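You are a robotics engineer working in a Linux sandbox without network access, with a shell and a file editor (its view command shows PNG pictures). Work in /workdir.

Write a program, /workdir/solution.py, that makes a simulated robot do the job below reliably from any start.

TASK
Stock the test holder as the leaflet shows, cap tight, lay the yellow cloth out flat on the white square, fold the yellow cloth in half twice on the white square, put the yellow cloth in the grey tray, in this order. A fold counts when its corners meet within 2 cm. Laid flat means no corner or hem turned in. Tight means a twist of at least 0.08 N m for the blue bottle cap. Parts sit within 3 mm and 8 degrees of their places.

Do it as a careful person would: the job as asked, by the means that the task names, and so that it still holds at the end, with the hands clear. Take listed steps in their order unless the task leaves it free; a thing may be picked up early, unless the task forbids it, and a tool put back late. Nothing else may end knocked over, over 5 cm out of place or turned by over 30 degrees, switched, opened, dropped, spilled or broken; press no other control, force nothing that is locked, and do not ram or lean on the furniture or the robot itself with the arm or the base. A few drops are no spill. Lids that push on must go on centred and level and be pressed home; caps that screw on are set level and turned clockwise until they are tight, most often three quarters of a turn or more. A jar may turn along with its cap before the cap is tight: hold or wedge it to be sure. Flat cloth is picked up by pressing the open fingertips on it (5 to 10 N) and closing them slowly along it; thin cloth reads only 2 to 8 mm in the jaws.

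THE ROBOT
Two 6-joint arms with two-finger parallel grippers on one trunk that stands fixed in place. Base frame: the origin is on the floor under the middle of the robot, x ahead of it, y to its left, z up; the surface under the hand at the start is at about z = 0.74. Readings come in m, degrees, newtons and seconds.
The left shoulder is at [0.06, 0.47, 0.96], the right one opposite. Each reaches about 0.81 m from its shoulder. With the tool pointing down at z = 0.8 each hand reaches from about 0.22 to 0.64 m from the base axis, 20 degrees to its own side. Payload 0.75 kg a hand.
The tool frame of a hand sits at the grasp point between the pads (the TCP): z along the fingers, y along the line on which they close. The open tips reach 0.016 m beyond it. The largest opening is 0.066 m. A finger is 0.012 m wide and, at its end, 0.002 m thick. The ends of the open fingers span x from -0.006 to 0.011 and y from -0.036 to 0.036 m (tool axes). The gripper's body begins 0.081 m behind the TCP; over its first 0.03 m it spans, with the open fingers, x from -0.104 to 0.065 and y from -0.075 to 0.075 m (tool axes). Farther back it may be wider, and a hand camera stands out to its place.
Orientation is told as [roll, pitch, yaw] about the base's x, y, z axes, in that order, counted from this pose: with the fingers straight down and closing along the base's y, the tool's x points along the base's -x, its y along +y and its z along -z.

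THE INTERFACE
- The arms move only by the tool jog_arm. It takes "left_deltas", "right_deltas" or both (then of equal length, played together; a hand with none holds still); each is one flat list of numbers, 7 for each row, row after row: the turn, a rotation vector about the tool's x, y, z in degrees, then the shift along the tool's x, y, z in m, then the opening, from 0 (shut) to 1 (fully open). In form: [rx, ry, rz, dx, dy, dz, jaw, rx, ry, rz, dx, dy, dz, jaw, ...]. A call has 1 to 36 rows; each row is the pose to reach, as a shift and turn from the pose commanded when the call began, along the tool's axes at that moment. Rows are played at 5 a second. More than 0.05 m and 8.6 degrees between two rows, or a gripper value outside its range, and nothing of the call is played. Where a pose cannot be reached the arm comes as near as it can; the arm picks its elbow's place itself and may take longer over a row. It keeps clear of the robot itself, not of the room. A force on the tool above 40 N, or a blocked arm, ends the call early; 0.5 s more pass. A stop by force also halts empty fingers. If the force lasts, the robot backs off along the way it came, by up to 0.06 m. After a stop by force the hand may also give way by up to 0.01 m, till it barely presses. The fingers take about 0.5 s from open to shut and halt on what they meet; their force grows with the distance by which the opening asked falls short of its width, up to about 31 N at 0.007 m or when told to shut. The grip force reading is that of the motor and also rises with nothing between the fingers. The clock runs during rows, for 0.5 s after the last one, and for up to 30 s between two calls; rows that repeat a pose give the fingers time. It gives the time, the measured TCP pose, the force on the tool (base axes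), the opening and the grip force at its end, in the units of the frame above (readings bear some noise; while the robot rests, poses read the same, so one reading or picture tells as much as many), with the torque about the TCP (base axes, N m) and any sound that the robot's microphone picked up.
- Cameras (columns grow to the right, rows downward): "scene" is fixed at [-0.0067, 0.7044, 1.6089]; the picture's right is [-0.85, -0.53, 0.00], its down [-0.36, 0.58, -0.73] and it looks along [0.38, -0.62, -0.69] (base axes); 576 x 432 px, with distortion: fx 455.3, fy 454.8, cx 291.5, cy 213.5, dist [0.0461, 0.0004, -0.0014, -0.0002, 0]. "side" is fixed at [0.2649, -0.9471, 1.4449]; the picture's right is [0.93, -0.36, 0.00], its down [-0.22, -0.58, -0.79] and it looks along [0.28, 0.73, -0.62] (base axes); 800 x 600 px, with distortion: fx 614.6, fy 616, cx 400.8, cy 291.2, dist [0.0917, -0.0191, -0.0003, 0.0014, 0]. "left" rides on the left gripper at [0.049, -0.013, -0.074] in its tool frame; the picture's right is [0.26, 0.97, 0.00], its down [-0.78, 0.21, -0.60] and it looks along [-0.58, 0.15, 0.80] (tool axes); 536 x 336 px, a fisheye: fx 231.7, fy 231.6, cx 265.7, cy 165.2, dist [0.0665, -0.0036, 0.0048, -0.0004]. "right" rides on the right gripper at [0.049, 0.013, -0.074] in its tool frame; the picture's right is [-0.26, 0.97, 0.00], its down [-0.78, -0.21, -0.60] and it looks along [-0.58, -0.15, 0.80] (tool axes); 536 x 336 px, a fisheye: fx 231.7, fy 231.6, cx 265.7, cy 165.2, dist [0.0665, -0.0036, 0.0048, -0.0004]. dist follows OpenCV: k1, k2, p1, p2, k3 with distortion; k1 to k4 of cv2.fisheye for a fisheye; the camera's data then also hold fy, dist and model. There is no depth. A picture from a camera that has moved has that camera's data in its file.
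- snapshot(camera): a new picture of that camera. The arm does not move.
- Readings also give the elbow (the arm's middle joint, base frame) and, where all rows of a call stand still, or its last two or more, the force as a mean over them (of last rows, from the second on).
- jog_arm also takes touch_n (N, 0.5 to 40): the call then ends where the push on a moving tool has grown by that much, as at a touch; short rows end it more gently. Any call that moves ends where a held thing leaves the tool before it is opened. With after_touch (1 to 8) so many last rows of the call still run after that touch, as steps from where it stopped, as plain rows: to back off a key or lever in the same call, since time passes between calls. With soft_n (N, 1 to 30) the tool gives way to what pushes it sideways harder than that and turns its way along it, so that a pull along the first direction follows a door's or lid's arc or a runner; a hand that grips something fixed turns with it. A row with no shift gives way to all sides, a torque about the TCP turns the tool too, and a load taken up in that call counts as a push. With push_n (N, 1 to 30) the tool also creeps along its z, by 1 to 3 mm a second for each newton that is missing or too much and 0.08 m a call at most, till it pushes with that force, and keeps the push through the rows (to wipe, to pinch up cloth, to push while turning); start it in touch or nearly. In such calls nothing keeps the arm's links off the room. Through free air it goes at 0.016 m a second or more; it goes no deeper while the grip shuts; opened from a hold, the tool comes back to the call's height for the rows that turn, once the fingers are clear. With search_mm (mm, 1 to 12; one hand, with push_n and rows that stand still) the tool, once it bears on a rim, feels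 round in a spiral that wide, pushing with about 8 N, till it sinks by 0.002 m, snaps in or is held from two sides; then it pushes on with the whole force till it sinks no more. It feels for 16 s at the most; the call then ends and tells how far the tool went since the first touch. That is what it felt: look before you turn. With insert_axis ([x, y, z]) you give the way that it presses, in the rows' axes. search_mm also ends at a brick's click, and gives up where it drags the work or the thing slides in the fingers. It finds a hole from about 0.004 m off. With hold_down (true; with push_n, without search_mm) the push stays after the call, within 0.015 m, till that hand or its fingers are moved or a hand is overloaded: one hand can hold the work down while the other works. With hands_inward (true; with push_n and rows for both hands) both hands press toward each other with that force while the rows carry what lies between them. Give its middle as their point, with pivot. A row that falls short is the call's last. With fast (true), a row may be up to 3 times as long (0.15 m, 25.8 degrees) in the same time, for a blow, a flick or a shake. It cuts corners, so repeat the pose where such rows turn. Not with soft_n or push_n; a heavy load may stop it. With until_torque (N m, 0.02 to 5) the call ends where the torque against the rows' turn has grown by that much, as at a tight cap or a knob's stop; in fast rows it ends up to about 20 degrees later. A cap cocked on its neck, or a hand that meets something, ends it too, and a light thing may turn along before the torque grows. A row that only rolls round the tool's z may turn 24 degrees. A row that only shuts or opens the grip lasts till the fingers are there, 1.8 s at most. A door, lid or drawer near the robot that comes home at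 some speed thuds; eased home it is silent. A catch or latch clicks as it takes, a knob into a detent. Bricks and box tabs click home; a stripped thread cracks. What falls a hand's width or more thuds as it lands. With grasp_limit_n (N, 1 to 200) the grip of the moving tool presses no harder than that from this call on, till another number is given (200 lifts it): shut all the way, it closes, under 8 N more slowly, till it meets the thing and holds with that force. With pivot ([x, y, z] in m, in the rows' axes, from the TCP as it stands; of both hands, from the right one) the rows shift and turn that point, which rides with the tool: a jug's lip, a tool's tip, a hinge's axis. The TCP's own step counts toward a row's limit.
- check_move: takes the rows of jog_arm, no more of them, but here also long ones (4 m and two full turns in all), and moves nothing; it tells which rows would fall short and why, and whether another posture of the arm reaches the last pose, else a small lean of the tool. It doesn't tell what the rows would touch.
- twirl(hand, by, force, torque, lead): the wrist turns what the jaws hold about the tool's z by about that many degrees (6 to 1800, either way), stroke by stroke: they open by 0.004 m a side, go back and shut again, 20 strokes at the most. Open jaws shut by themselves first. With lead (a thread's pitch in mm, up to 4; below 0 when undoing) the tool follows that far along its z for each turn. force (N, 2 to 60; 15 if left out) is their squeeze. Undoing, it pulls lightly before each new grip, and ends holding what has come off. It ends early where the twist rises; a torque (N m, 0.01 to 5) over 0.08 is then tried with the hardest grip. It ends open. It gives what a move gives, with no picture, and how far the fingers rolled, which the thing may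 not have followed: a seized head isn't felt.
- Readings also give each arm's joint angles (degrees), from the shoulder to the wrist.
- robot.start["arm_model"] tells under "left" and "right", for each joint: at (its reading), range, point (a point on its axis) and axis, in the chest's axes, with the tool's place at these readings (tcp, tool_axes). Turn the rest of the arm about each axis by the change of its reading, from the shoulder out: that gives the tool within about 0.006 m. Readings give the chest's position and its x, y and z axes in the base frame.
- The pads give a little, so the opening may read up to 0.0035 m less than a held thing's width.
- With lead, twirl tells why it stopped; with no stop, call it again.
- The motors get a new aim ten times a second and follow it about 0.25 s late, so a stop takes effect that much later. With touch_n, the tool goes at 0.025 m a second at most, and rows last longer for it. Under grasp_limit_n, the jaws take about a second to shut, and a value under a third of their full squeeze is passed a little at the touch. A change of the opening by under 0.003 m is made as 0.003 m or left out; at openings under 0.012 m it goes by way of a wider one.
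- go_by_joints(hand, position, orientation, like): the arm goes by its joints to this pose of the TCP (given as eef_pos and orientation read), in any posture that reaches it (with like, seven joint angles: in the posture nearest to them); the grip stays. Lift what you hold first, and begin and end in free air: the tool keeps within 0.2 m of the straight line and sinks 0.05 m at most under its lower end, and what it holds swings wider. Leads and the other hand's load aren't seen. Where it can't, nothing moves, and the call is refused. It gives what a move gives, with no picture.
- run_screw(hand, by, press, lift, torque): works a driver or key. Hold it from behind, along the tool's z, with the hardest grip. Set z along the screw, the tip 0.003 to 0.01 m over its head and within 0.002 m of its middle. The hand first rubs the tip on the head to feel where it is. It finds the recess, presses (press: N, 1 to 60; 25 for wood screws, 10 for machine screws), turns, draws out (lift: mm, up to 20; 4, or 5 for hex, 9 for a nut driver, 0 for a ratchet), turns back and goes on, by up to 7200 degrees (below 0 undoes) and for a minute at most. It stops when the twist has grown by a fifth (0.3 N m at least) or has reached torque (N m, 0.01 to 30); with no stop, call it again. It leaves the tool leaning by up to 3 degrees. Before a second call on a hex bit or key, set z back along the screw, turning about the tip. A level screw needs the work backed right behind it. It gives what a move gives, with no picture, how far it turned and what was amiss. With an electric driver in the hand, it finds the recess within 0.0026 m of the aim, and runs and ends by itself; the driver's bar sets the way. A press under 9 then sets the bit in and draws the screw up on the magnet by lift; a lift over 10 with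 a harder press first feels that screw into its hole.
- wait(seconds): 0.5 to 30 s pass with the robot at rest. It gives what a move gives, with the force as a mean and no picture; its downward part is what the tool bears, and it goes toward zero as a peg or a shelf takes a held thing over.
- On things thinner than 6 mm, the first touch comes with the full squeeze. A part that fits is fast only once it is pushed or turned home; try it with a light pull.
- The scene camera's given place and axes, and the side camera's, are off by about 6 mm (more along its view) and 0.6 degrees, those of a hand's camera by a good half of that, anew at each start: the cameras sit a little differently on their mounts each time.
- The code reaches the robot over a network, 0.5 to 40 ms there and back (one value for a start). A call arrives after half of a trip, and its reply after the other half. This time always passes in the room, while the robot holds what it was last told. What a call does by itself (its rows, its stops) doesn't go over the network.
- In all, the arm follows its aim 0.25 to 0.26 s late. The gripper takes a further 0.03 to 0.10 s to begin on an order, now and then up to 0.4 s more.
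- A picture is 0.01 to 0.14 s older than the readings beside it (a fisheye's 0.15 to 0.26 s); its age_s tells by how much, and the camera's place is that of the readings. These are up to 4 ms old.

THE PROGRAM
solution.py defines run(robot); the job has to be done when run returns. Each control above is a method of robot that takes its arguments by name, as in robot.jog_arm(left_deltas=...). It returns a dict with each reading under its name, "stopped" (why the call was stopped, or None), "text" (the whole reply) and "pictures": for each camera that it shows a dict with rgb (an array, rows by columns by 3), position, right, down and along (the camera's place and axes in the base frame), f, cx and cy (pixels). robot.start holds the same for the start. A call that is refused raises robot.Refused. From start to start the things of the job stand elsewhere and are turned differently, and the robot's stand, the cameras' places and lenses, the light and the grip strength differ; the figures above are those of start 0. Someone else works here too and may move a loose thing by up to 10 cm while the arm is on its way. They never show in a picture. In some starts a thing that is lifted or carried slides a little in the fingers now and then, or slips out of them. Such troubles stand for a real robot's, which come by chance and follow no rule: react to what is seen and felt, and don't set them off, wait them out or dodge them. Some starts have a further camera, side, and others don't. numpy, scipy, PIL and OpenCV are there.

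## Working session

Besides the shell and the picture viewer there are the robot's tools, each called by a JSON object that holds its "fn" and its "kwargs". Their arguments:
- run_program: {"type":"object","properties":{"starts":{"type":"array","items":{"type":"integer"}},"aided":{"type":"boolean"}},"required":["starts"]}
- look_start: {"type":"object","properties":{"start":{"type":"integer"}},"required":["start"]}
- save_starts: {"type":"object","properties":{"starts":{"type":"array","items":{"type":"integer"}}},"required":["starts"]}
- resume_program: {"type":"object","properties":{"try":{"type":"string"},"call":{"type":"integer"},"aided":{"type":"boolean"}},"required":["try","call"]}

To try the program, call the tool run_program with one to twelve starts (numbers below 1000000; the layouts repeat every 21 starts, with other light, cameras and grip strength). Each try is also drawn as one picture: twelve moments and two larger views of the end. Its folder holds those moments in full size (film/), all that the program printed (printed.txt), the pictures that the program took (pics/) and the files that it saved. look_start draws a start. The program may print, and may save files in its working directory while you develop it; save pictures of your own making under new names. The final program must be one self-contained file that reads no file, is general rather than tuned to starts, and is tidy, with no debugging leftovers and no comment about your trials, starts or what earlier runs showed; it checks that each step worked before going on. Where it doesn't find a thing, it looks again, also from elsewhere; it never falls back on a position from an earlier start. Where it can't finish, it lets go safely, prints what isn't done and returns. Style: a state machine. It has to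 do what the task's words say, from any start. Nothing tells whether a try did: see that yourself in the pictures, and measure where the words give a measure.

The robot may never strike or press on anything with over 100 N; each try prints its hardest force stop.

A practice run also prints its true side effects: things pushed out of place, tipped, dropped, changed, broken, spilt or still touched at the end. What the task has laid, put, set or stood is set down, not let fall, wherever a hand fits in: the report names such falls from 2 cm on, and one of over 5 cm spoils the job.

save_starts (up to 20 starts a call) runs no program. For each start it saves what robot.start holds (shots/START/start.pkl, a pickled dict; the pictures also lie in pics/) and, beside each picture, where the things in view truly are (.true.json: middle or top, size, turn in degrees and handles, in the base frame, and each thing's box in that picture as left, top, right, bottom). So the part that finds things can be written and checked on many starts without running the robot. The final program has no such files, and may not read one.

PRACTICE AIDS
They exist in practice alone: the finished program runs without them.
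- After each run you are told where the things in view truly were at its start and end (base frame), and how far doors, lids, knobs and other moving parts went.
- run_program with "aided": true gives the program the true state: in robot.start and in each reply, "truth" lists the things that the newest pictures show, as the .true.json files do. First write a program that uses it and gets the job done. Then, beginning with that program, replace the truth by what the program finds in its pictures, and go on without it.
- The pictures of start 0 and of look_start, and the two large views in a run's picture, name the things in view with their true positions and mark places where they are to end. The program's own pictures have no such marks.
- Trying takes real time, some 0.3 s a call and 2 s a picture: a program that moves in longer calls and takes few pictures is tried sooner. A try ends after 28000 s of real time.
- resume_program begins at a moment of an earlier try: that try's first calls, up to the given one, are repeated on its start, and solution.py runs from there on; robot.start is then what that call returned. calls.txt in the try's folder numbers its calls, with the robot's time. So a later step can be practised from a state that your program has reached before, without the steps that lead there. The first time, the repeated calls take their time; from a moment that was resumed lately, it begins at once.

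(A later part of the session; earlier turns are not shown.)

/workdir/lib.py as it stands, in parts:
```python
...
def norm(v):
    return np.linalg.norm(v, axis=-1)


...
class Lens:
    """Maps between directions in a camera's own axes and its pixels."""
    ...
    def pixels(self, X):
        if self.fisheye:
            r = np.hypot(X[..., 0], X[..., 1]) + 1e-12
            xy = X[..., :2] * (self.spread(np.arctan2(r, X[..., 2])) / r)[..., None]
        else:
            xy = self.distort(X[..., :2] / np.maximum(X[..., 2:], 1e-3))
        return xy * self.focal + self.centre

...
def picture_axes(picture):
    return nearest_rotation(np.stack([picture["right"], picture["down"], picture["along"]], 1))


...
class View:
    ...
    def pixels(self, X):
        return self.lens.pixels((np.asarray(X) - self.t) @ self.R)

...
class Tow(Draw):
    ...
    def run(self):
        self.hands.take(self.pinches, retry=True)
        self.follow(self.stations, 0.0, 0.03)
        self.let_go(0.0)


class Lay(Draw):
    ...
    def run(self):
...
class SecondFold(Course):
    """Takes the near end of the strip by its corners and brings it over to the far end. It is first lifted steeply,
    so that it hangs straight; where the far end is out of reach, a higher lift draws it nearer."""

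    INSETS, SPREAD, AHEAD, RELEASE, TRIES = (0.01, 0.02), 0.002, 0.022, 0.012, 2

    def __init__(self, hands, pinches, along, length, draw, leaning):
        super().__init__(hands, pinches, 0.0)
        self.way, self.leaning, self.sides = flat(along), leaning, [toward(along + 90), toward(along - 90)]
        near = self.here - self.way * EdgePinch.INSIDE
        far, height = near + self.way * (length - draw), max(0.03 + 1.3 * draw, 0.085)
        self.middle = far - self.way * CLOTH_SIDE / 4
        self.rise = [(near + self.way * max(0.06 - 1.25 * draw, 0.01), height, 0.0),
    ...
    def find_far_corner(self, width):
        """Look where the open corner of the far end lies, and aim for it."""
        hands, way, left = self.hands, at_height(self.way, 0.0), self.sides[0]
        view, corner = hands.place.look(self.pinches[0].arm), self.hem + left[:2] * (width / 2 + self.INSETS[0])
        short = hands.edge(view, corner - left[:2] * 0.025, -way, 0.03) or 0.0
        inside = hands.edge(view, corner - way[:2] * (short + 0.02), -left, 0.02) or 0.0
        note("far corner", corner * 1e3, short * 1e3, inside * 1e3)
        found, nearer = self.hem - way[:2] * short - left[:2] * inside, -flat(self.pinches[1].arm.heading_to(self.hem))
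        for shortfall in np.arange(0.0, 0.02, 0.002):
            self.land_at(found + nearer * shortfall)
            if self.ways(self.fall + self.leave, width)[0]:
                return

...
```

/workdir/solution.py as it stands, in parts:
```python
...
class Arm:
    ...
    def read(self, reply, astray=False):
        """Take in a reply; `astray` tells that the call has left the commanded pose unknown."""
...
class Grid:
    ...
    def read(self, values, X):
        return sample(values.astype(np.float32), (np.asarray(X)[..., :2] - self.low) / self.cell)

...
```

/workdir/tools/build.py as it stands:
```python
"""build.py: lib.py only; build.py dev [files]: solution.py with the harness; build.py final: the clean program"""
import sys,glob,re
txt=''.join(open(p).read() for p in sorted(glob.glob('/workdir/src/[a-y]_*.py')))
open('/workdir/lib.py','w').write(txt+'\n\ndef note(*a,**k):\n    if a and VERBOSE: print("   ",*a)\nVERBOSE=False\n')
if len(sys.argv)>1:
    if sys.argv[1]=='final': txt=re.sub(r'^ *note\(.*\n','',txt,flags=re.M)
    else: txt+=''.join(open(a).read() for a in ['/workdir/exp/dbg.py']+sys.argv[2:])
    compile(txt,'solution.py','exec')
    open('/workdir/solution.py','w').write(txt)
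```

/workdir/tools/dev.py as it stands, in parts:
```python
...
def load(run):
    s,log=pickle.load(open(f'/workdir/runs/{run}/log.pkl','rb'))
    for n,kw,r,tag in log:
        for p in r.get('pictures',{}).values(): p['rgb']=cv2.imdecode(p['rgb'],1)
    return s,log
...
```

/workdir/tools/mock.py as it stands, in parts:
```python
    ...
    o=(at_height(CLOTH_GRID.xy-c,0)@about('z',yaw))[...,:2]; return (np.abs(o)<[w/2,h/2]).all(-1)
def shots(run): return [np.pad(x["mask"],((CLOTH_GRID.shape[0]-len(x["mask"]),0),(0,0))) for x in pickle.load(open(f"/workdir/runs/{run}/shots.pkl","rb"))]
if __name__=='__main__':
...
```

View /workdir/view/b.png

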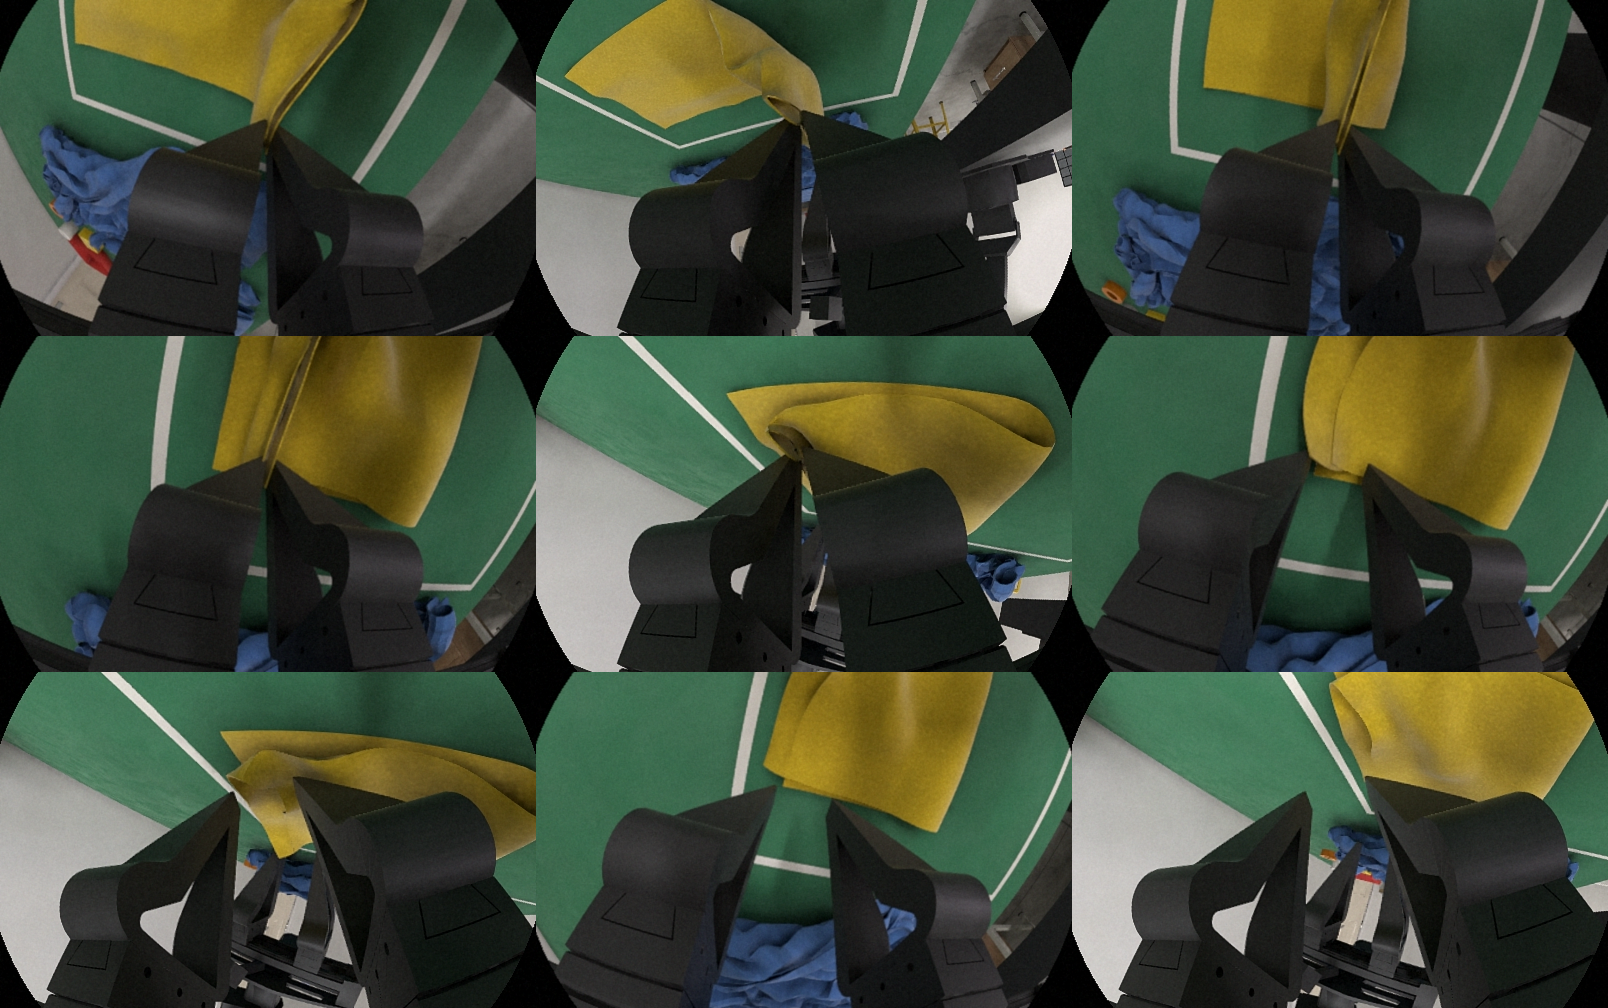

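```bash
cd /workdir && python3 tools/build.py final && cp solution.py /tmp/final_try.py && python3 -m pyflakes solution.py; python3 - <<'E'
import ast,re
src=open('/workdir/solution.py').read()
t=ast.parse(src)
defs=[n.name for n in ast.walk(t) if isinstance(n,(ast.FunctionDef,ast.ClassDef))]
for d in sorted(set(defs)):
    if len(re.findall(r'\b'+d+r'\b',src))<2 and not d.startswith('__'): print('unused',d)
for c in sorted(set(re.findall(r'\b[A-Z][A-Z_]{2,}\b',src))):
    if len(re.findall(r'\b'+c+r'\b',src))<2: print('unused const',c)
print('note' in src, len(src.splitlines()))
E
grep -n "note\|truth\|open(\|pickle\|start [0-9]" solution.py | head; sed -n 1,40p solution.py
```

```text
unused const CHAIN_APPROX_NONE
unused const FLOOR
unused const INTER_LINEAR
unused const INTER_NEAREST
unused const RANSAC
unused const RETR_EXTERNAL
False 3103
1994:    def is_open(self, pleated):
2610:        if not outline.is_open(self.just_slid) or self.slides >= self.MOST_SLIDES or self.straightenings >= self.MOST_STRAIGHTENINGS:
2649:        self.just_slid = isinstance(course, Slide) and len(course.pinches) == 1 and outline.is_open(False)
import contextlib
import functools
import itertools
import time

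import cv2
import numpy as np
from scipy import ndimage, optimize, sparse

cv2.setNumThreads(1)

HANDS = ("left", "right")
UP = np.array([0.0, 0.0, 1.0])
TOOL_DOWN = np.diag([-1.0, 1.0, -1.0])


class Failed(Exception):
    """A step that did not work out."""


class Moved(Failed):
    """Something is not where it was last seen."""


class NoWay(Failed):
    """A step cannot be planned."""


class Blocked(Failed):
    """One arm is in the way of the other."""


class Spoiled(Failed):
    """A fold has gone wrong, so that the cloth has to be laid out anew."""


# ---------------------------------------------------------------- geometry

def norm(v):
    return np.linalg.norm(v, axis=-1)
python3.13: No module named pyflakes
```

```bash
cd /workdir && grep -n "OUTSIDE, INSIDE\|INSETS, SPREAD" /tmp/src_076/i_cloth.py /tmp/src_080/i_cloth.py; grep -H -B0 "@ left" runs/0[5-8]*/out.txt runs/0[5-8]*/printed.txt 2>/dev/null | cut -c1-170 | tail -40; grep -n "FLOOR" solution.py; cat exp/x4.py | head -60
```

```text
/tmp/src_076/i_cloth.py:166:    OUTSIDE, INSIDE, DROP, MOST_TILT, PUSH, DRAG = 0.005, 0.027, 0.0015, 14.0, 5.0, 4.5
/tmp/src_076/i_cloth.py:222:    OUTSIDE, INSIDE, DROP = 0.012, 0.028, 0.003
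/tmp/src_076/i_cloth.py:800:    INSETS, SPREAD, AHEAD, RELEASE = (0.01, 0.02), 0.002, 0.022, 0.012
/tmp/src_080/i_cloth.py:167:    OUTSIDE, INSIDE, DROP, BITE, MOST_TILT, PUSH, DRAG = 0.005, 0.032, 0.0015, 0.0006, 14.0, 5.0, 4.5
/tmp/src_080/i_cloth.py:223:    OUTSIDE, INSIDE, DROP = 0.012, 0.028, 0.003
/tmp/src_080/i_cloth.py:806:    INSETS, SPREAD, AHEAD, RELEASE, TRIES = (0.01, 0.02), 0.002, 0.016, 0.012, 2
runs/059_start38/out.txt:    @ left 281 20.1 20.5 top 30 [-79,70,1] [-92,73,4] [-128,14,1] [-86,40,1] max 74
--
runs/078_start38/out.txt:    @ left 269 19.6 20.1 top 29 [16,49,2] [51,31,1] [4,36,4] [14,47,1] max 47
--
runs/079_start38/out.txt:    @ left 269 18.4 17.5 top 21 [15,49,5] [13,43,15] [11,41,16] [14,48,4] max 14
--
runs/080_start299/out.txt:    @ left 220 18.2 18.2 top 29 [0,59,5] [16,38,3] [-50,36,16] [-54,41,22] max 73
--
runs/080_start299/out.txt:    @ left 466 18.2 17.5 top 28 [17,55,4] [-4,43,11] [-3,58,2] [19,50,1] max 26
--
runs/081_start38/out.txt:    @ left 269 25.8 26.2 top 21 [19,50,4] [34,39,2] [20,42,6] [16,49,3] max 21
1051:    HALF, WALL, HEIGHT, FLOOR = 0.0875, 0.004, 0.022, 0.003
def outline_of(job):
    f=f'/tmp/outline_{ST}_{D.base}.pkl'
    O=Outline.__new__(Outline); O.mask=pickle.load(open(f,'rb')); O.whole=True; O.measure(); return O
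def _lab(s,st,*a):
    if st[-1] is s.fall[-1]: print('stations',s.fall,s.leave); return 'landed'
    if st[-1] is s.leave[0]: return 'opened'
    if st[-1] is s.leave[1]: return 'left'
after(SecondFold,'follow',_lab)
def EXP(job):
    job.outline=O=outline_of(job); job.place.heap[:]=0; job.folds=1
    job.fold_again(); print('folds',job.folds,minutes())
D.limit=9
```

```bash
cd /workdir && for d in runs/06* runs/07[0-6]* runs/080*; do f=$d/out.txt; [ -f $f ] || f=$d/printed.txt; grep -A14 "far corner" $f 2>/dev/null | grep -E "far corner|folds|share|true" | head -6 | sed "s|^|$(basename $d) |" | cut -c1-200; done | head -70
```

```text
064_start38       far corner [554.169 183.528] 4.500000000000032 0.5000000000000178
064_start38     true open 0.26 top 22 d3 [3, 9, 9, 12, 16, 17] dxy [3, 9, 9, 10, 16, 17] z [4, 2, 7, 3]
066_start105       far corner [539.288 182.427] -4.999999999999977 -7.999999999999989
066_start105     true open 0.28 top 27 d3 [2, 8, 9, 11, 11, 11] dxy [2, 8, 8, 8, 9, 9] z [1, 1, 8, 1]
066_start105     true open 0.27 top 28 d3 [4, 7, 15, 17, 18, 21] dxy [3, 7, 14, 17, 18, 21] z [20, 18, 17, 18]
066_start107       far corner [558.111 175.911] -7.499999999999979 0.5000000000000178
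066_start107     true open 0.24 top 31 d3 [3, 9, 10, 11, 11, 12] dxy [3, 7, 7, 9, 9, 9] z [2, 9, 10, 2]
066_start107     true open 0.25 top 34 d3 [2, 7, 8, 9, 13, 13] dxy [1, 6, 7, 9, 12, 13] z [7, 10, 9, 6]
066_start108       far corner [559.117 176.846] 2.50000000000003 0.5000000000000178
066_start108     true open 0.26 top 35 d3 [7, 21, 27, 143, 149, 160] dxy [7, 20, 27, 142, 148, 160] z [1, 1, 10, 7]
066_start108     true open 0.25 top 36 d3 [4, 24, 26, 126, 142, 142] dxy [4, 19, 21, 125, 142, 142] z [1, 1, 1, 16]
066_start114       far corner [567.983 155.002] 1.500000000000029 2.000000000000019
066_start116       far corner [565.251 181.458] 2.7755575615628914e-14 5.000000000000022
066_start116     true open 0.26 top 23 d3 [3, 5, 6, 6, 8, 10] dxy [3, 4, 5, 6, 8, 10] z [1, 1, 1, 4]
066_start116     true open 0.26 top 29 d3 [2, 7, 9, 10, 13, 13] dxy [1, 6, 9, 10, 12, 13] z [24, 26, 29, 26]
067_start121       far corner [566.92 163.15] -6.499999999999978 0.5000000000000178
067_start121     true open 0.24 top 32 d3 [4, 11, 14, 131, 132, 134] dxy [1, 10, 11, 131, 131, 132] z [1, 5, 9, 20]
067_start121     true open 0.27 top 26 d3 [4, 6, 14, 15, 16, 17] dxy [0, 4, 14, 14, 15, 15] z [5, 11, 14, 13]
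067_start123       far corner [565.321 158.882] -2.4999999999999742 3.5000000000000204
067_start123     true open 0.26 top 25 d3 [7, 9, 12, 101, 102, 102] dxy [5, 7, 12, 100, 101, 102] z [1, 1, 6, 17]
067_start123     true open 0.27 top 26 d3 [4, 11, 15, 102, 103, 103] dxy [4, 10, 14, 102, 103, 103] z [5, 5, 10, 11]
067_start134       far corner [568.63  174.498] 2.0000000000000293 2.000000000000019
067_start134     true open 0.22 top 30 d3 [20, 21, 25, 27, 28, 30] dxy [7, 19, 20, 23, 26, 29] z [1, 12, 21, 1]
067_start134     true open 0.25 top 35 d3 [14, 39, 70, 81, 91, 100] dxy [11, 39, 70, 81, 91, 100] z [1, 1, 2, 10]
067_start134     true open 0.42 top 33 d3 [80, 84, 89, 190, 195, 265] dxy [80, 84, 89, 190, 195, 265] z [1, 1, 1, 1]
067_start134       far corner [566.556 178.279] -2.4999999999999742 4.500000000000021
067_start134     true open 0.26 top 26 d3 [5, 9, 11, 145, 148, 151] dxy [4, 5, 6, 144, 146, 149] z [1, 8, 11, 26]
073_start38       far corner [552.224 183.797] 2.50000000000003 1.5000000000000187
073_start38 folds -1 2.673218055566152
075_start38       far corner [552.224 182.429] 3.00000000000003 -3.9999999999999862
075_start38 folds 1 4.278777233759562
076_start202       far corner [571.275 158.322] -0.9999999999999731 1.0000000000000182
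076_start202     true open 0.26 top 26 d3 [16, 21, 24, 119, 123, 135] dxy [16, 21, 24, 118, 122, 133] z [1, 2, 1, 18]
076_start202     true open 0.24 top 52 d3 [5, 6, 39, 40, 42, 44] dxy [5, 6, 39, 40, 42, 44] z [1, 2, 2, 4]
076_start205       far corner [570.85  155.025] -0.4999999999999727 -1.9999999999999845
076_start205     true open 0.25 top 27 d3 [12, 13, 21, 130, 130, 132] dxy [11, 11, 21, 128, 129, 130] z [1, 3, 9, 23]
076_start205     true open 0.33 top 31 d3 [34, 78, 79, 127, 174, 192] dxy [34, 77, 79, 127, 174, 192] z [1, 2, 10, 3]
076_start205       far corner [569.216 159.56 ] -1.4999999999999736 -8.49999999999999
076_start205     true open 0.27 top 23 d3 [7, 11, 16, 17, 22, 29] dxy [7, 11, 16, 17, 22, 29] z [1, 1, 1, 1]
076_start205     true open 0.28 top 32 d3 [15, 29, 39, 61, 71, 76] dxy [15, 29, 39, 61, 71, 76] z [1, 1, 1, 1]
076_start206       far corner [556.683 177.347] 9.500000000000036 6.500000000000023
076_start206     true open 0.26 top 34 d3 [7, 12, 19, 41, 46, 46] dxy [7, 12, 18, 41, 46, 46] z [2, 1, 4, 1]
076_start206     true open 0.22 top 42 d3 [10, 17, 19, 26, 35, 39] dxy [10, 17, 19, 26, 35, 39] z [1, 1, 1, 1]
076_start207       far corner [561.756 159.548] 2.7755575615628914e-14 -1.9999999999999845
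076_start207     true open 0.26 top 27 d3 [9, 18, 20, 120, 123, 130] dxy [9, 18, 20, 119, 122, 129] z [1, 1, 1, 16]
076_start207     true open 0.27 top 27 d3 [7, 19, 21, 106, 107, 108] dxy [4, 13, 16, 106, 106, 108] z [8, 14, 24, 11]
076_start207     true open 0.26 top 61 d3 [62, 71, 80, 105, 127, 137] dxy [62, 71, 80, 105, 126, 137] z [6, 5, 1, 1]
076_start208       far corner [562.887 174.195] 7.000000000000034 -8.49999999999999
076_start209       far corner [567.959 161.257] 3.00000000000003 5.000000000000022
076_start209     true open 0.27 top 19 d3 [10, 13, 16, 18, 18, 19] dxy [2, 8, 10, 13, 15, 17] z [4, 3, 10, 19]
076_start209     true open 0.27 top 18 d3 [6, 9, 13, 27, 31, 35] dxy [4, 9, 12, 27, 31, 34] z [1, 1, 2, 6]
076_start209     true open 0.29 top 28 d3 [5, 36, 38, 47, 60, 65] dxy [5, 36, 38, 47, 60, 65] z [3, 4, 1, 4]
076_start210       far corner [555.991 174.409] -3.999999999999976 -1.499999999999984
076_start210     true open 0.26 top 24 d3 [4, 6, 7, 12, 12, 15] dxy [4, 4, 6, 11, 12, 14] z [2, 6, 5, 2]
076_start210     true open 0.26 top 27 d3 [4, 16, 17, 17, 18, 21] dxy [4, 16, 17, 17, 18, 21] z [7, 10, 9, 7]
076_start211       far corner [458.057 252.304] -0.9999999999999731 -10.499999999999991
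076_start211     true open 0.27 top 30 d3 [8, 11, 18, 35, 38, 47] dxy [8, 10, 18, 34, 38, 45] z [1, 4, 13, 5]
076_start211     true open 0.26 top 38 d3 [14, 18, 30, 37, 50, 67] dxy [14, 17, 30, 37, 50, 66] z [1, 1, 8, 1]
076_start211     true open 0.28 top 30 d3 [13, 24, 32, 33, 56, 56] dxy [8, 24, 31, 32, 55, 56] z [1, 1, 12, 1]
080_start299       far corner [562.648 173.077] 5.500000000000033 -3.499999999999986
080_start299     true open 0.22 top 29 d3 [9, 26, 56, 59, 67, 73] dxy [6, 26, 55, 57, 66, 70] z [5, 3, 16, 22]
080_start299     true open 0.26 top 58 d3 [35, 48, 66, 70, 110, 113] dxy [35, 48, 66, 70, 110, 113] z [6, 0, 1, 1]
080_start299     true open 0.51 top 31 d3 [57, 64, 187, 203, 237, 244] dxy [57, 64, 187, 203, 237, 244] z [1, 1, 1, 1]
080_start299       far corner [566.628 169.826] 4.500000000000032 -3.9999999999999862
080_start299     true open 0.26 top 28 d3 [6, 18, 20, 23, 25, 26] dxy [5, 15, 20, 23, 24, 24] z [4, 11, 2, 1]
```

```bash
cd /workdir && cat /tmp/v6.py; ls runs/066_start116 | head -20; ls runs/066_start116/pics | tail -4; sed -n 1,200p exp/dbg.py | grep -n "true open" -B12 -A6
```

```text
import pickle,sys,numpy as np,cv2
np.set_printoptions(precision=0,suppress=True,linewidth=200)
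run=sys.argv[1]; start,log=pickle.load(open(f'/workdir/runs/{run}/log.pkl','rb')); ims=[]; tip=None
for k,(name,kw,q,tag) in enumerate(log):
    if 'left_eef_pos' in q: tip=np.array(q['left_eef_pos'])*1e3-[0,0,756]
    if name=='snapshot':
        c=[t for t in q.get('truth') or [] if t['name']=='yellow cloth']
        if c: print(k,kw,tip,*((np.array(c[0]['own_corners'])-[0,0,.74])*1e3))
        ims.append(cv2.imdecode(list(q['pictures'].values())[0]['rgb'],1)[...,::-1])
ims=ims[2:]
while len(ims)%3: ims.append(ims[0]*0)
cv2.imwrite('/workdir/view/b.png',np.vstack([np.hstack(ims[k:k+3]) for k in range(0,len(ims),3)]))
calls.txt
film
film.png
log.pkl
out.txt
pics
printed.txt
shots.pkl
solution.py
states.pkl
717_right.json
717_right.png
720_right.json
720_right.png
```

```bash
cd /workdir && cat > /tmp/sg.py <<'E'
import pickle,sys,numpy as np,glob
from multiprocessing import Pool
np.set_printoptions(precision=0,suppress=True,linewidth=200)
def one(run):
    try: start,log=pickle.load(open(f'{run}/log.pkl','rb'))
    except Exception as e: return []
    seq=[]
    for k,(name,kw,q,tag) in enumerate(log):
        if name=='snapshot' and isinstance(q,dict):
            c=[t for t in q.get('truth') or [] if t['name']=='yellow cloth']
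            if c and 'own_corners' in c[0]: seq.append((k,tag,(np.array(c[0]['own_corners'])-[0,0,.74])*1e3))
    out=[];strip=None
    for k,tag,C in seq:
        x=C[:,0]
        near=np.argsort(x)[:2]; far=np.argsort(x)[2:]
        if C[:,2].max()<30 and 225<x[far].mean()-x[near].mean()<275 and np.ptp(C[:,1])<60 and np.ptp(x[near])<30: strip=(near,far,C); continue
        if strip and C[:,2].max()<32 and np.ptp(x)<50 and 'fold_again' not in str(tag):
            n,f,C0=strip; m=C[f].mean(0)
            out.append(f"{run[-14:]} {k} strip near d {np.diff(C0[n],axis=0)[0]} far d {np.diff(C0[f],axis=0)[0]}  after: {C[n[0]]-m} {C[n[1]]-m} far {C[f[0]]-m}"); strip=None
    return out
with Pool(8) as p:
    for o in p.map(one,sorted(glob.glob('runs/06[4-9]*')+glob.glob('runs/07[0-6]*')+glob.glob('runs/080*'))):
        for l in o: print(l)
E
timeout 100 python3 /tmp/sg.py
```

```text
ns/064_start38 34 strip near d [6. 2. 2.] far d [7. 2. 2.]  after: [-15.  -5.  27.] [-14.  -3.  30.] far [-1. -1. -1.]
s/066_start105 572 strip near d [ 5. -3.  8.] far d [ 3. -2.  2.]  after: [-3. -8.  7.] [ 5. -7.  0.] far [-1.  0.  0.]
s/066_start107 470 strip near d [5. 1. 1.] far d [3. 4. 1.]  after: [-4. -6.  8.] [-8.  2.  7.] far [ 0. -2.  0.]
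s/066_start116 620 strip near d [5. 2. 0.] far d [ 4. -7. -2.]  after: [ 6. -2.  0.] [-4. -2.  3.] far [-0.  2.  0.]
s/067_start121 655 strip near d [6. 3. 0.] far d [  5. -10.  -4.]  after: [13.  4.  6.] [15.  1.  5.] far [0. 0. 3.]
s/067_start123 553 strip near d [ 5.  1. -8.] far d [ 3. -9.  0.]  after: [11.  6.  5.] [ 44. -92.   6.] far [-2. -0.  0.]
s/067_start134 625 strip near d [1. 2. 1.] far d [14. 17. -1.]  after: [  1. -10.  20.] [-20.  10.  11.] far [-6. -8.  0.]
ns/073_start38 28 strip near d [6. 2. 2.] far d [7. 2. 2.]  after: [-29. -30.   0.] [17. -8. -2.] far [-2. -0. -1.]
ns/075_start38 42 strip near d [ 1. -7.  0.] far d [ 1. -4.  0.]  after: [-6.  4.  5.] [6. 0. 0.] far [0. 2. 1.]
s/076_start200 589 strip near d [23. -3.  1.] far d [ 24. -20.  -1.]  after: [  22. -256.   -1.] [ -16. -238.    5.] far [24. -4.  1.]
s/076_start202 432 strip near d [ 9.  2. -1.] far d [  6. -11.  -2.]  after: [-39. -12.   1.] [-38. -18.   3.] far [1. 2. 1.]
s/076_start205 971 strip near d [ 0. 18. -6.] far d [ 11. -10.   0.]  after: [22. -5.  0.] [2. 5. 0.] far [-5.  6.  0.]
s/076_start206 641 strip near d [ 4. -1. 10.] far d [ 3. -6.  4.]  after: [ -2. -15.   3.] [ 38. -25.  -1.] far [ 2.  3. -1.]
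s/076_start207 793 strip near d [8. 3. 0.] far d [  7. -15.  -6.]  after: [14.  4. 13.] [  39. -100.    0.] far [-1. -2.  3.]
s/076_start209 570 strip near d [  1. -10.   2.] far d [  3. -11.   2.]  after: [-2.  4. 16.] [11. -4.  7.] far [-3.  6. -1.]
s/076_start210 666 strip near d [3. 0. 4.] far d [ 1. -2.  1.]  after: [ -7. -10.   3.] [ 3. -4.  4.] far [2. 0. 0.]
s/076_start211 794 strip near d [16. 40. 14.] far d [ 8. 13. -7.]  after: [ 11. -38.  11.] [ 0. -2.  3.] far [-5. -8.  2.]
s/080_start299 252 strip near d [ 5. -3. -5.] far d [ 11. -24.  -2.]  after: [-7. 80. -2.] [ 40. -19.  -2.] far [-8. 32.  3.]
s/080_start299 464 strip near d [14.  0.  3.] far d [ 15. -24.  -6.]  after: [-12. -11.  10.] [9. 1. 3.] far [-11.   4.   1.]
```

```bash
cd /workdir && sed -n 1,125p src/c_views.py; grep -n "def look\b" -A14 src/*.py | head -40; grep -n "views" exp/dbg.py exp/w0.py | head; python3 - <<'E'
import pickle
s=pickle.load(open('/workdir/runs/076_start210/shots.pkl','rb')) if 0 else None
import os
for f in ('shots.pkl','log.pkl','states.pkl'): print(f,os.path.getsize('/workdir/runs/076_start210/'+f))
E
cat exp/dbg.py | sed -n 1,140p
```

```text
# ---------------------------------------------------------------- cameras and their calibration

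def picture_axes(picture):
    return nearest_rotation(np.stack([picture["right"], picture["down"], picture["along"]], 1))


class Estimate:
    """Named groups of unknowns with one joint covariance."""

    def __init__(self):
        self.x, self.cov, self.slots = np.zeros(0), np.zeros((0, 0)), {}

    def add(self, name, values, sigmas):
        if name not in self.slots:
            self.slots[name] = np.arange(len(values)) + len(self.x)
            self.x, self.cov = np.r_[self.x, values], np.pad(self.cov, (0, len(values)))
        slot = self.slots[name]
        self.x[slot], self.cov[slot], self.cov[:, slot] = values, 0.0, 0.0
        self.cov[slot, slot] = np.square(sigmas)

    def __getitem__(self, name):
        return self.x[self.slots[name]]

    def __contains__(self, name):
        return name in self.slots


class Camera:
    """A hand's camera: its lens, its place on the hand, and what the fingers hide from it."""

    BENCH = np.array([72.0, 128.0, 92.0])

    def __init__(self, arm, picture, estimate):
        self.arm, self.estimate, self.lens = arm, estimate, Lens(picture)
        p, R = arm.pose
        self.told = R.T @ picture_axes(picture), R.T @ (picture["position"] - p)
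        self.gains = np.ones(3)
        rows, columns = picture["rgb"].shape[:2]
        self.size = columns, rows
        estimate.add(arm.hand + " joints", np.zeros(6), np.radians([0.7, 0.7, 0.7, 3.0, 3.0, 3.0]))
        estimate.add(arm.hand + " camera", np.zeros(6), [0.005] * 3 + [0.003] * 3)

    @property
    def mount(self):
        own = self.estimate[self.arm.hand + " camera"]
        return rotation(own[:3]) @ self.told[0], self.told[1] + own[3:]

    def sight_depth(self, opening):
        """For each pixel, how far the camera sees before a finger is in the way."""
        R, t = self.mount
        margin = 0.001 + 1.5 * np.sqrt(np.diag(self.estimate.cov)[self.estimate.slots[self.arm.hand + " camera"][4]])
        u, v = np.meshgrid(np.arange(1, self.size[0], 3), np.arange(1, self.size[1], 3))
        rays = self.lens.directions(np.stack([u, v], -1))
        depth = np.where(rays[..., 2] > 0.42, 9.0, 0.0).astype(np.float32)
        rays = rays @ R.T
        for reach in np.arange(0.125, 0.012, -0.003):
            depth[(finger_distance(t + rays * reach, opening) < margin) & (depth > 0)] = reach
        depth = cv2.resize(depth, None, fx=3, fy=3, interpolation=cv2.INTER_NEAREST)
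        depth = cv2.erode(depth, np.ones((3, 3), np.uint8))[:self.size[1], :self.size[0]]
        depth[:2] = depth[-2:] = depth[:, :2] = depth[:, -2:] = 0
        return depth

    def balance(self, rgb):
        """Colour gains that give the green bench top its usual colour."""
        red, green, blue = np.moveaxis(rgb[::3, ::3].astype(float), -1, 0)
        bench = (green > 1.35 * red) & (green > 1.15 * blue) & (green > 35)
        if bench.sum() > 400:
            self.gains = self.BENCH / np.median(rgb[::3, ::3][bench], axis=0)
        return self.gains.astype(np.float32)


class View:
    """A picture of a hand's camera, and where that camera truly stood according to the estimate."""

    def __init__(self, camera, picture):
        arm = camera.arm
        self.camera, self.lens, self.opening = camera, camera.lens, arm.opening
        self.rgb = np.ascontiguousarray(picture["rgb"])
        self.gains = camera.balance(self.rgb)
        self.slip = np.zeros(6)
        R = picture_axes(picture) @ camera.told[0].T
        q = arm.chain.posture(picture["position"] - R @ camera.told[1], R)
        self.q = (q + arm.q) / 2 if q is not None and np.abs(q - arm.q).max() < 0.006 else arm.q.copy()
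        self.locate()

    def locate(self):
        """Work out the camera's pose and how it depends on the estimate (turn first, then shift)."""
        estimate, arm, mount = self.camera.estimate, self.camera.arm, self.camera.mount
        q = self.q + estimate[arm.hand + " joints"]
        p, axes = arm.chain.pose(q)
        R, t = axes @ mount[0], p + axes @ mount[1]
        J = arm.chain.jacobian(q, t)[[3, 4, 5, 0, 1, 2]]
        self.gain = np.zeros((6, len(estimate.x)))
        self.gain[:, estimate.slots[arm.hand + " joints"]] = J
        self.gain[:, estimate.slots[arm.hand + " camera"]] = np.kron(np.eye(2), axes)
        self.play = np.diag(np.square([2e-4] * 3 + [1e-4] * 3)) + J @ J.T * np.radians(0.04) ** 2
        self.R, self.t = rotation(self.slip[:3]) @ R, t + self.slip[3:]
        axes = self.R @ mount[0].T
        self.tool = self.t - axes @ mount[1], axes

    def depth(self):
        return self.camera.sight_depth(self.opening)

    @property
    def clear(self):
        return self.depth > 1

    def pixels(self, X):
        return self.lens.pixels((np.asarray(X) - self.t) @ self.R)

    def sees(self, X, uv=None):
        return sample(self.depth, self.pixels(X) if uv is None else uv) > norm(X - self.t) - 0.002

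    def colours(self, uv):
        return sample(self.rgb, uv).astype(np.float32) * self.gains

    def rays(self, uv):
        return self.lens.directions(uv) @ self.R.T


def spot_features(view):
    points, descriptors = cv2.SIFT_create(1200, contrastThreshold=0.012).detectAndCompute(
        cv2.cvtColor(view.rgb, cv2.COLOR_RGB2GRAY), view.clear.astype(np.uint8))
src/e_scene.py:16:    def look(self, view, z):
src/e_scene.py-17-        """Which cells, raised to a height, a view sees, and their colours."""
src/e_scene.py-18-        X = at_height(self.xy, z).astype(np.float32)
src/e_scene.py-19-        uv = view.pixels(X)
src/e_scene.py-20-        seen = view.sees(X, uv)
src/e_scene.py-21-        return seen, view.colours(uv[seen])
src/e_scene.py-22-
src/e_scene.py-23-    def vote(self, views, z, *colours):
src/e_scene.py-24-        """For each colour, the share of the views that show it at each cell; near views count more."""
src/e_scene.py-25-        total, weights = np.zeros((len(colours),) + self.shape, np.float32), np.zeros(self.shape, np.float32)
src/e_scene.py-26-        for view in views:
src/e_scene.py-27-            seen, rgb = self.look(view, z)
src/e_scene.py-28-            weight = np.minimum(0.3 / norm(at_height(self.xy[seen], z) - view.t), 1.0) ** 3
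src/e_scene.py-29-            weights[seen] += weight
src/e_scene.py-30-            for layer, colour in zip(total, colours):
--
src/f_room.py:29:    def look(self, arm):
src/f_room.py-30-        arm.pause()
src/f_room.py-31-        return View(self.cameras[arm], self.robot.snapshot(camera=arm.hand)["pictures"][arm.hand])
src/f_room.py-32-
src/f_room.py-33-    def bodies(self, without=None):
src/f_room.py-34-        known = self.loose + self.seated + (self.holder.tubes if self.holder else [])
src/f_room.py-35-        return [body for body in known if body is not without]
src/f_room.py-36-
src/f_room.py-37-    def room_at(self, X, without=None, cloth=True):
src/f_room.py-38-        """How far points lie from everything but the bench top itself."""
src/f_room.py-39-        heights = BENCH_GRID.read(np.maximum(self.clutter, self.heap * cloth), X)
src/f_room.py-40-        room = np.where(heights > 0.002, X[..., 2] - self.bench - heights, 0.1)
src/f_room.py-41-        low, high = X.reshape(-1, 3).min(0) - 0.08, X.reshape(-1, 3).max(0) + 0.08
src/f_room.py-42-        near = [body for body in self.bodies(without) if np.all((low < body.middle) & (body.middle < high))]
src/f_room.py-43-        for thing in near + [fixture for fixture in (self.holder, self.tray) if fixture]:
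--
src/i_cloth.py:404:    def look(self, centre, z=0.003):
src/i_cloth.py-405-        """The cloth's outline, seen from both sides if it can be."""
src/i_cloth.py-406-        place, views, stands = self.place, [], {}
src/i_cloth.py-407-        for arm in place.arms:
src/i_cloth.py-408-            side = np.sign(arm.chain.shoulder[1])
src/i_cloth.py-409-            way = np.array([centre[0] - 0.08, centre[1] + 0.19 * side, 0.0]) - at_height(arm.chain.shoulder, 0.0)
src/i_cloth.py-410-            if norm(way) < 0.66:
src/i_cloth.py-411-                stands[arm] = at_height(arm.chain.shoulder + unit(way) * np.clip(norm(way), 0.28, 0.52), place.bench + 0.28)
exp/dbg.py:25:D=type('D',(),dict(t0=time.time(),limit=7,rb=None,views=[],shots=[],job=None,states=[]))
exp/dbg.py:50:def note(*a,views=None,state=None,fault=None,survey=None,carry=None,course=None,outline=None,job=None,snap=None):
exp/dbg.py:53:    if views: D.views=views
exp/dbg.py:72:        for v in D.views:
shots.pkl 13327718
log.pkl 38452080
states.pkl 12470470


# ---- dev harness
import pickle, traceback, os, re, sys, time
np.set_printoptions(precision=3,suppress=True,linewidth=190,legacy='1.25') if int(np.__version__.split('.')[0])>1 else np.set_printoptions(precision=3,suppress=True,linewidth=190)
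class Rec:
    def __init__(s,robot):
        s._r=robot; s.start=robot.start; s.Refused=robot.Refused; s.log=[]; s.tag=''; s.things={}; s.t=0; s.see(robot.start)
    def see(s,r):
        s.t=r.get('t',s.t)
        if r.get('truth') and r.get('pictures'): s.truth=r['truth']
    def __getattr__(s,name):
        if name=='truth': return None
        f=getattr(s._r,name)
        def call(**kw):
            if time.time()-D.t0>60*D.limit: print('TIME LIMIT'); raise KeyboardInterrupt
            try: r=f(**kw)
            except s.Refused as e:
                s.log.append((name,kw,{'refused':str(e)},s.tag)); raise
            q=dict(r); q['pictures']={c:{k:(cv2.imencode('.png',v)[1] if k=='rgb' else v) for k,v in p.items()} for c,p in r.get('pictures',{}).items()}
            if name!='snapshot' and not q['pictures']: q.pop('truth',None)
            s.see(r); s.log.append((name,kw,q,s.tag)); return r
        return call
    def save(s): pickle.dump((s.start,s.log),open('log.pkl','wb'))
D=type('D',(),dict(t0=time.time(),limit=7,rb=None,views=[],shots=[],job=None,states=[]))
def thing(name):
    r=[t for t in D.rb.truth or [] if t['name']==name]
    return r[0] if r else None
def mm(x): return (np.array(x)*1e3).round().astype(int).tolist()
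def cloth_truth():
    c=thing('yellow cloth')
    if not c: return None
    C=np.array(c['own_corners']); d=sorted(norm(C[i]-C[j]) for i in range(4) for j in range(i)); e=sorted(norm((C[i]-C[j])[:2]) for i in range(4) for j in range(i))
    return 'open',c['lies_open'],'top',mm(c['top_z']-.74),'d3',mm(d),'dxy',mm(e),'z',mm(C[:,2]-.74)
def snapshot_job(job):
    """all that is needed to go on from here in a resumed run"""
    W=job.place; b=lambda x:(x.shape.name,x.foot,x.axis)
    return dict(x=W.estimate.x,cov=W.estimate.cov,bench=W.bench,clutter=W.clutter.astype(np.float16),heap=W.heap.astype(np.float16),bare=W.bare,fix=[(k.origin,k.axes) for k in (W.holder,W.tray,W.square)],
        loose=[b(x) for x in W.loose],seated=[W.goals.index(g) for g in W.seated],jaws=[a.jaw for a in W.arms],touches=[list(a.touches) for a in W.arms],commands=[(a.command,a.astray) for a in W.arms],tried=list(job.spreading.tried),sp={k:v for k,v in job.spreading.__dict__.items() if isinstance(v,(int,bool,str))},
        job={k:getattr(job,k) for k in ('cap_tight','stowed','folds','surveys','misses','cloth_looks','cloth_at')})
def restore(job,c):
    W=job.place; W.estimate.x,W.estimate.cov=c['x'],c['cov']; W.calibrated=True
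    for a in W.arms: a.offsets=W.estimate[a.hand+' joints']
    for a,t in zip(W.arms,c.get('touches',[[],[]])): a.touches=list(t)
    W.bench,W.clutter,W.heap,W.bare=c['bench'],c['clutter'].astype(float),c['heap'].astype(float),c['bare']
    W.holder,W.tray,W.square=[k(*v) for k,v in zip((Holder,Tray,Square),c['fix'])]
    W.loose=[Body({s.name:s for s in GRIP_HEIGHT}[n],f_,a_) for n,f_,a_ in c['loose']]
    W.goals=W.holder.stock(); W.seated=[W.goals[k] for k in c['seated']]
    job.__dict__.update(c['job']); job.spreading=Spreading(job.hands); job.spreading.tried=list(c['tried']); job.spreading.__dict__.update(c.get("sp",{}))
def note(*a,views=None,state=None,fault=None,survey=None,carry=None,course=None,outline=None,job=None,snap=None):
    rb=D.rb
    if a: print('     ',*a)
    if views: D.views=views
    if state:
        rb.tag=state.__name__; J=state.__self__
        if rb.tag in ('choose_part','inspect_cloth','survey') and J.spreading:
            D.states.append((len(rb.log)+D.base,round(rb.t,1),rb.tag,snapshot_job(J)))
    if fault: print('FAULT',len(rb.log)+D.base,[(a.hand[0],a.stopped[:70]) for a in D.job.place.arms if a.stopped]); (isinstance(fault,Failed) or traceback.print_exc(file=sys.stdout))
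    if fault and not isinstance(fault,Failed): raise KeyboardInterrupt
    if survey:
        W=survey.place; print(len(rb.log)+D.base,rb.t,'SURVEY bench',round(W.bench,4),'sq',mm(W.square.origin[:2]),'aim',mm(survey.spreading.aim),'tray',mm(W.tray.origin[:2]),'seated',len(W.seated),' '.join(f"{b.shape.name}{mm(b.middle)}{round(angle_between(b.axis,UP)) or ''}" for b in W.loose).replace(', ',','))
    if carry:
        T=carry.transfer; print(len(rb.log)+D.base,rb.t,T.part.shape.name,T.arm.hand,mm(T.part.middle),'direct' if T.target is D.job.goal else mm(T.target.middle),'lean',[round(angle_between(x[1][:,2],-UP)) for x in (T.pick,T.place)],'askew',round(abs(90-angle_between(T.part.axis,T.pick[1][:,1]))))
    if course:
        C=course; print('  ',type(C).__name__,round(C.cost,1),[(p.arm.hand[0],mm(p.spot),round(wrap(p.heading))) for p in C.pinches],'turn',round(C.turn),'way',getattr(C,'way',''))
        if D.shots: D.shots[-1]['marks']+=[(p.spot,p.heading) for p in C.pinches]
    if snap: t=rb.tag; rb.tag='snap'; rb.snapshot(camera=snap.hand); rb.tag=t
    if outline:
        O=outline; a=O.axis_near(0); W=job.place
        print(len(rb.log)+D.base,rb.t,'CLOTH',O.folds(job.spreading.leniency),round(O.share,2),'' if O.whole else 'PART',mm(O.centre),round(a),mm(O.widths(a)),mm(O.widths(a+90)),'gaps',mm(O.gaps),'sq',mm(np.abs(W.square.own(at_height(O.box,0))[:,:2]).max()),'tray',mm(np.abs(W.tray.own(at_height(O.box,0))[:,:2]).max()),'\n    true',*cloth_truth() or '')
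        g=CLOTH_GRID; tot=np.zeros(g.shape+(3,)); w=np.zeros(g.shape)
        for v in D.views:
            seen,rgb=g.look(v,W.bench+.003); k=(0.3/norm(at_height(g.xy[seen],.74)-v.t))**8; tot[seen]+=rgb*k[:,None]; w[seen]+=k
        D.shots.append(dict(im=np.clip(tot/(w[...,None]+1e-9),0,255).astype(np.uint8),border=O.border,centre=O.centre,area=O.share,true=thing('yellow cloth'),call=len(rb.log)+D.base,marks=[],mask=O.mask))
    if state and os.path.exists('/workdir/exp/stop.txt'):
        try: stop=eval(open('/workdir/exp/stop.txt').read() or 'False',dict(globals(),J=state.__self__,S=state.__name__,t=rb.t))
        except Exception: stop=False
        if stop: print('STOPPED'); raise KeyboardInterrupt
def run(robot):
    sys.stdout=open('out.txt','w',buffering=1); D.t0=time.time(); D.rb=rb=Rec(robot); D.base=0; st=int(re.search(r'start(\d+)',os.getcwd()).group(1))
    try:
        if robot.start['t']>1:
            import glob
            for f in sorted(glob.glob(f'/workdir/runs/*_start{st}/states.pkl'),reverse=True):
                start,S=pickle.load(open(f,'rb')); m=[x for x in S if abs(x[1]-robot.start['t'])<0.06]
                if m: break
            D.base,_,name,c=m[0]; rb.start=start; D.job=job=Job(rb); restore(job,c); r=rb.wait(seconds=0.5)
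            for a,j,(cmd,astray) in zip(job.place.arms,c['jaws'],c['commands']): a.read(r); a.jaw,a.command,a.astray=j,cmd,astray
            print('RESUMED',f,name); first=getattr(job,name); survey=job.survey
            def once():
                del job.survey
                if "EXP" not in globals(): return first
                try: return EXP(job)
                except Exception: traceback.print_exc(file=sys.stdout)
            once.__self__=job; job.survey=once
        else: D.job=job=Job(rb)
        job.run()
    except BaseException: traceback.print_exc(file=sys.stdout,limit=0 if isinstance(sys.exc_info()[1],KeyboardInterrupt) else None)
    finally:
        print('END',len(rb.log)+D.base,rb.t); rb.save(); pickle.dump(D.shots,open('shots.pkl','wb')); pickle.dump((dict(rb.start),D.states),open('states.pkl','wb'))
```

```bash
cd /workdir && sed -i 's/INSETS, SPREAD, AHEAD, RELEASE, TRIES = (0.01, 0.02), 0.002, 0.022, 0.012, 2/INSETS, SPREAD, AHEAD, RELEASE, TRIES = (0.01, 0.02), 0.002, 0.023, 0.012, 2/; s/corner = hands.place.look(self.pinches\[0\].arm), self.hem + left\[:2\] \* (width \/ 2 + self.INSETS\[0\])/corner = hands.place.look(self.pinches[0].arm), self.hem + left[:2] * (width \/ 2 + 0.007)/; s/HALF, WALL, HEIGHT, FLOOR = 0.0875, 0.004, 0.022, 0.003/HALF, WALL, HEIGHT = 0.0875, 0.004, 0.022/' src/*.py && grep -n "width / 2 + 0.007\|HALF, WALL\|0.023, 0.012" src/*.py && python3 tools/build.py && cat > /tmp/qd.py <<'E'
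import sys; sys.path.insert(0,'/workdir')
import pickle,glob,numpy as np,cv2
from lib import *
from multiprocessing import Pool
def one(run):
    try: shots=pickle.load(open(f'{run}/shots.pkl','rb'))
    except Exception: return []
    S=[s for s in shots if 0.2<s['area']<0.33 and s['true'] and s['true']['top_z']<0.785 and s['call']>40]
    if not S: return []
    start,log=pickle.load(open(f'{run}/log.pkl','rb')); out=[]
    for s in S:
        if s['call']>len(log): continue
        tags=[l[3] for l in log[max(0,s['call']-40):s['call']]]
        if 'fold_again' not in tags and 'stow' not in tags: continue
        pics=[list(l[2]['pictures'].values())[0] for l in log[s['call']-14:s['call']] if l[0]=='snapshot' and l[3]=='inspect_cloth'][-4:]
        ims=[]
        for p in pics:
            p=dict(p); p['rgb']=cv2.imdecode(p['rgb'],1); L=Lens(p); R=picture_axes(p); c=np.array(s['centre'])
            for it in range(2):
                g=np.arange(-.1,.1,.001); X=np.stack(np.broadcast_arrays(c[0]-g[:,None],c[1]-g[None],.75),-1)
                uv=L.pixels((X-p['position'])@R).astype(np.float32); im=cv2.remap(p['rgb'],uv[...,0],uv[...,1],cv2.INTER_CUBIC)
                f=im.astype(float); m=(f[...,0]>1.6*f[...,2])&(f[...,0]>f[...,1])&(f[...,0]>70)
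                if m.sum()>3000 and it==0: c=X[m].mean(0)[:2]
            ims.append(im)
        C=np.array(s['true']['own_corners']); d=max(norm(a-b) for a in C for b in C)
        out.append(dict(run=run[5:],call=s['call'],ims=ims,d=d*1e3,kind='stow' if 'stow' in tags else 'fold',C=C,centre=s['centre']))
    return out
with Pool(12) as p: R=sum(p.map(one,sorted(glob.glob('runs/05[0-9]*')+glob.glob('runs/06*')+glob.glob('runs/07[0-6]*')+glob.glob('runs/080*'))),[])
pickle.dump(R,open('/tmp/qd.pkl','wb'))
F=sorted([r for r in R if r['kind']=='fold' and len(r['ims'])==4],key=lambda r:r['d']); print(len(R),len(F))
T=[]
for r in F:
    t=np.hstack([r['ims'][0],r['ims'][1]])[...,::-1].copy(); cv2.putText(t,f"{r['run'][:3]}/{r['run'][9:]} {r['d']:.0f}",(2,14),0,.5,(255,255,255),1); T.append(t)
while len(T)%4: T.append(T[0]*0)
cv2.imwrite('/workdir/view/q.png',np.vstack([np.hstack(T[k:k+4]) for k in range(0,len(T),4)]))
E
timeout 150 python3 /tmp/qd.py
```

```text
src/e_scene.py:117:    HALF, WALL, HEIGHT = 0.0875, 0.004, 0.022
src/i_cloth.py:806:    INSETS, SPREAD, AHEAD, RELEASE, TRIES = (0.01, 0.02), 0.002, 0.023, 0.012, 2
src/i_cloth.py:890:        view, corner = hands.place.look(self.pinches[0].arm), self.hem + left[:2] * (width / 2 + 0.007)
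32 21
```

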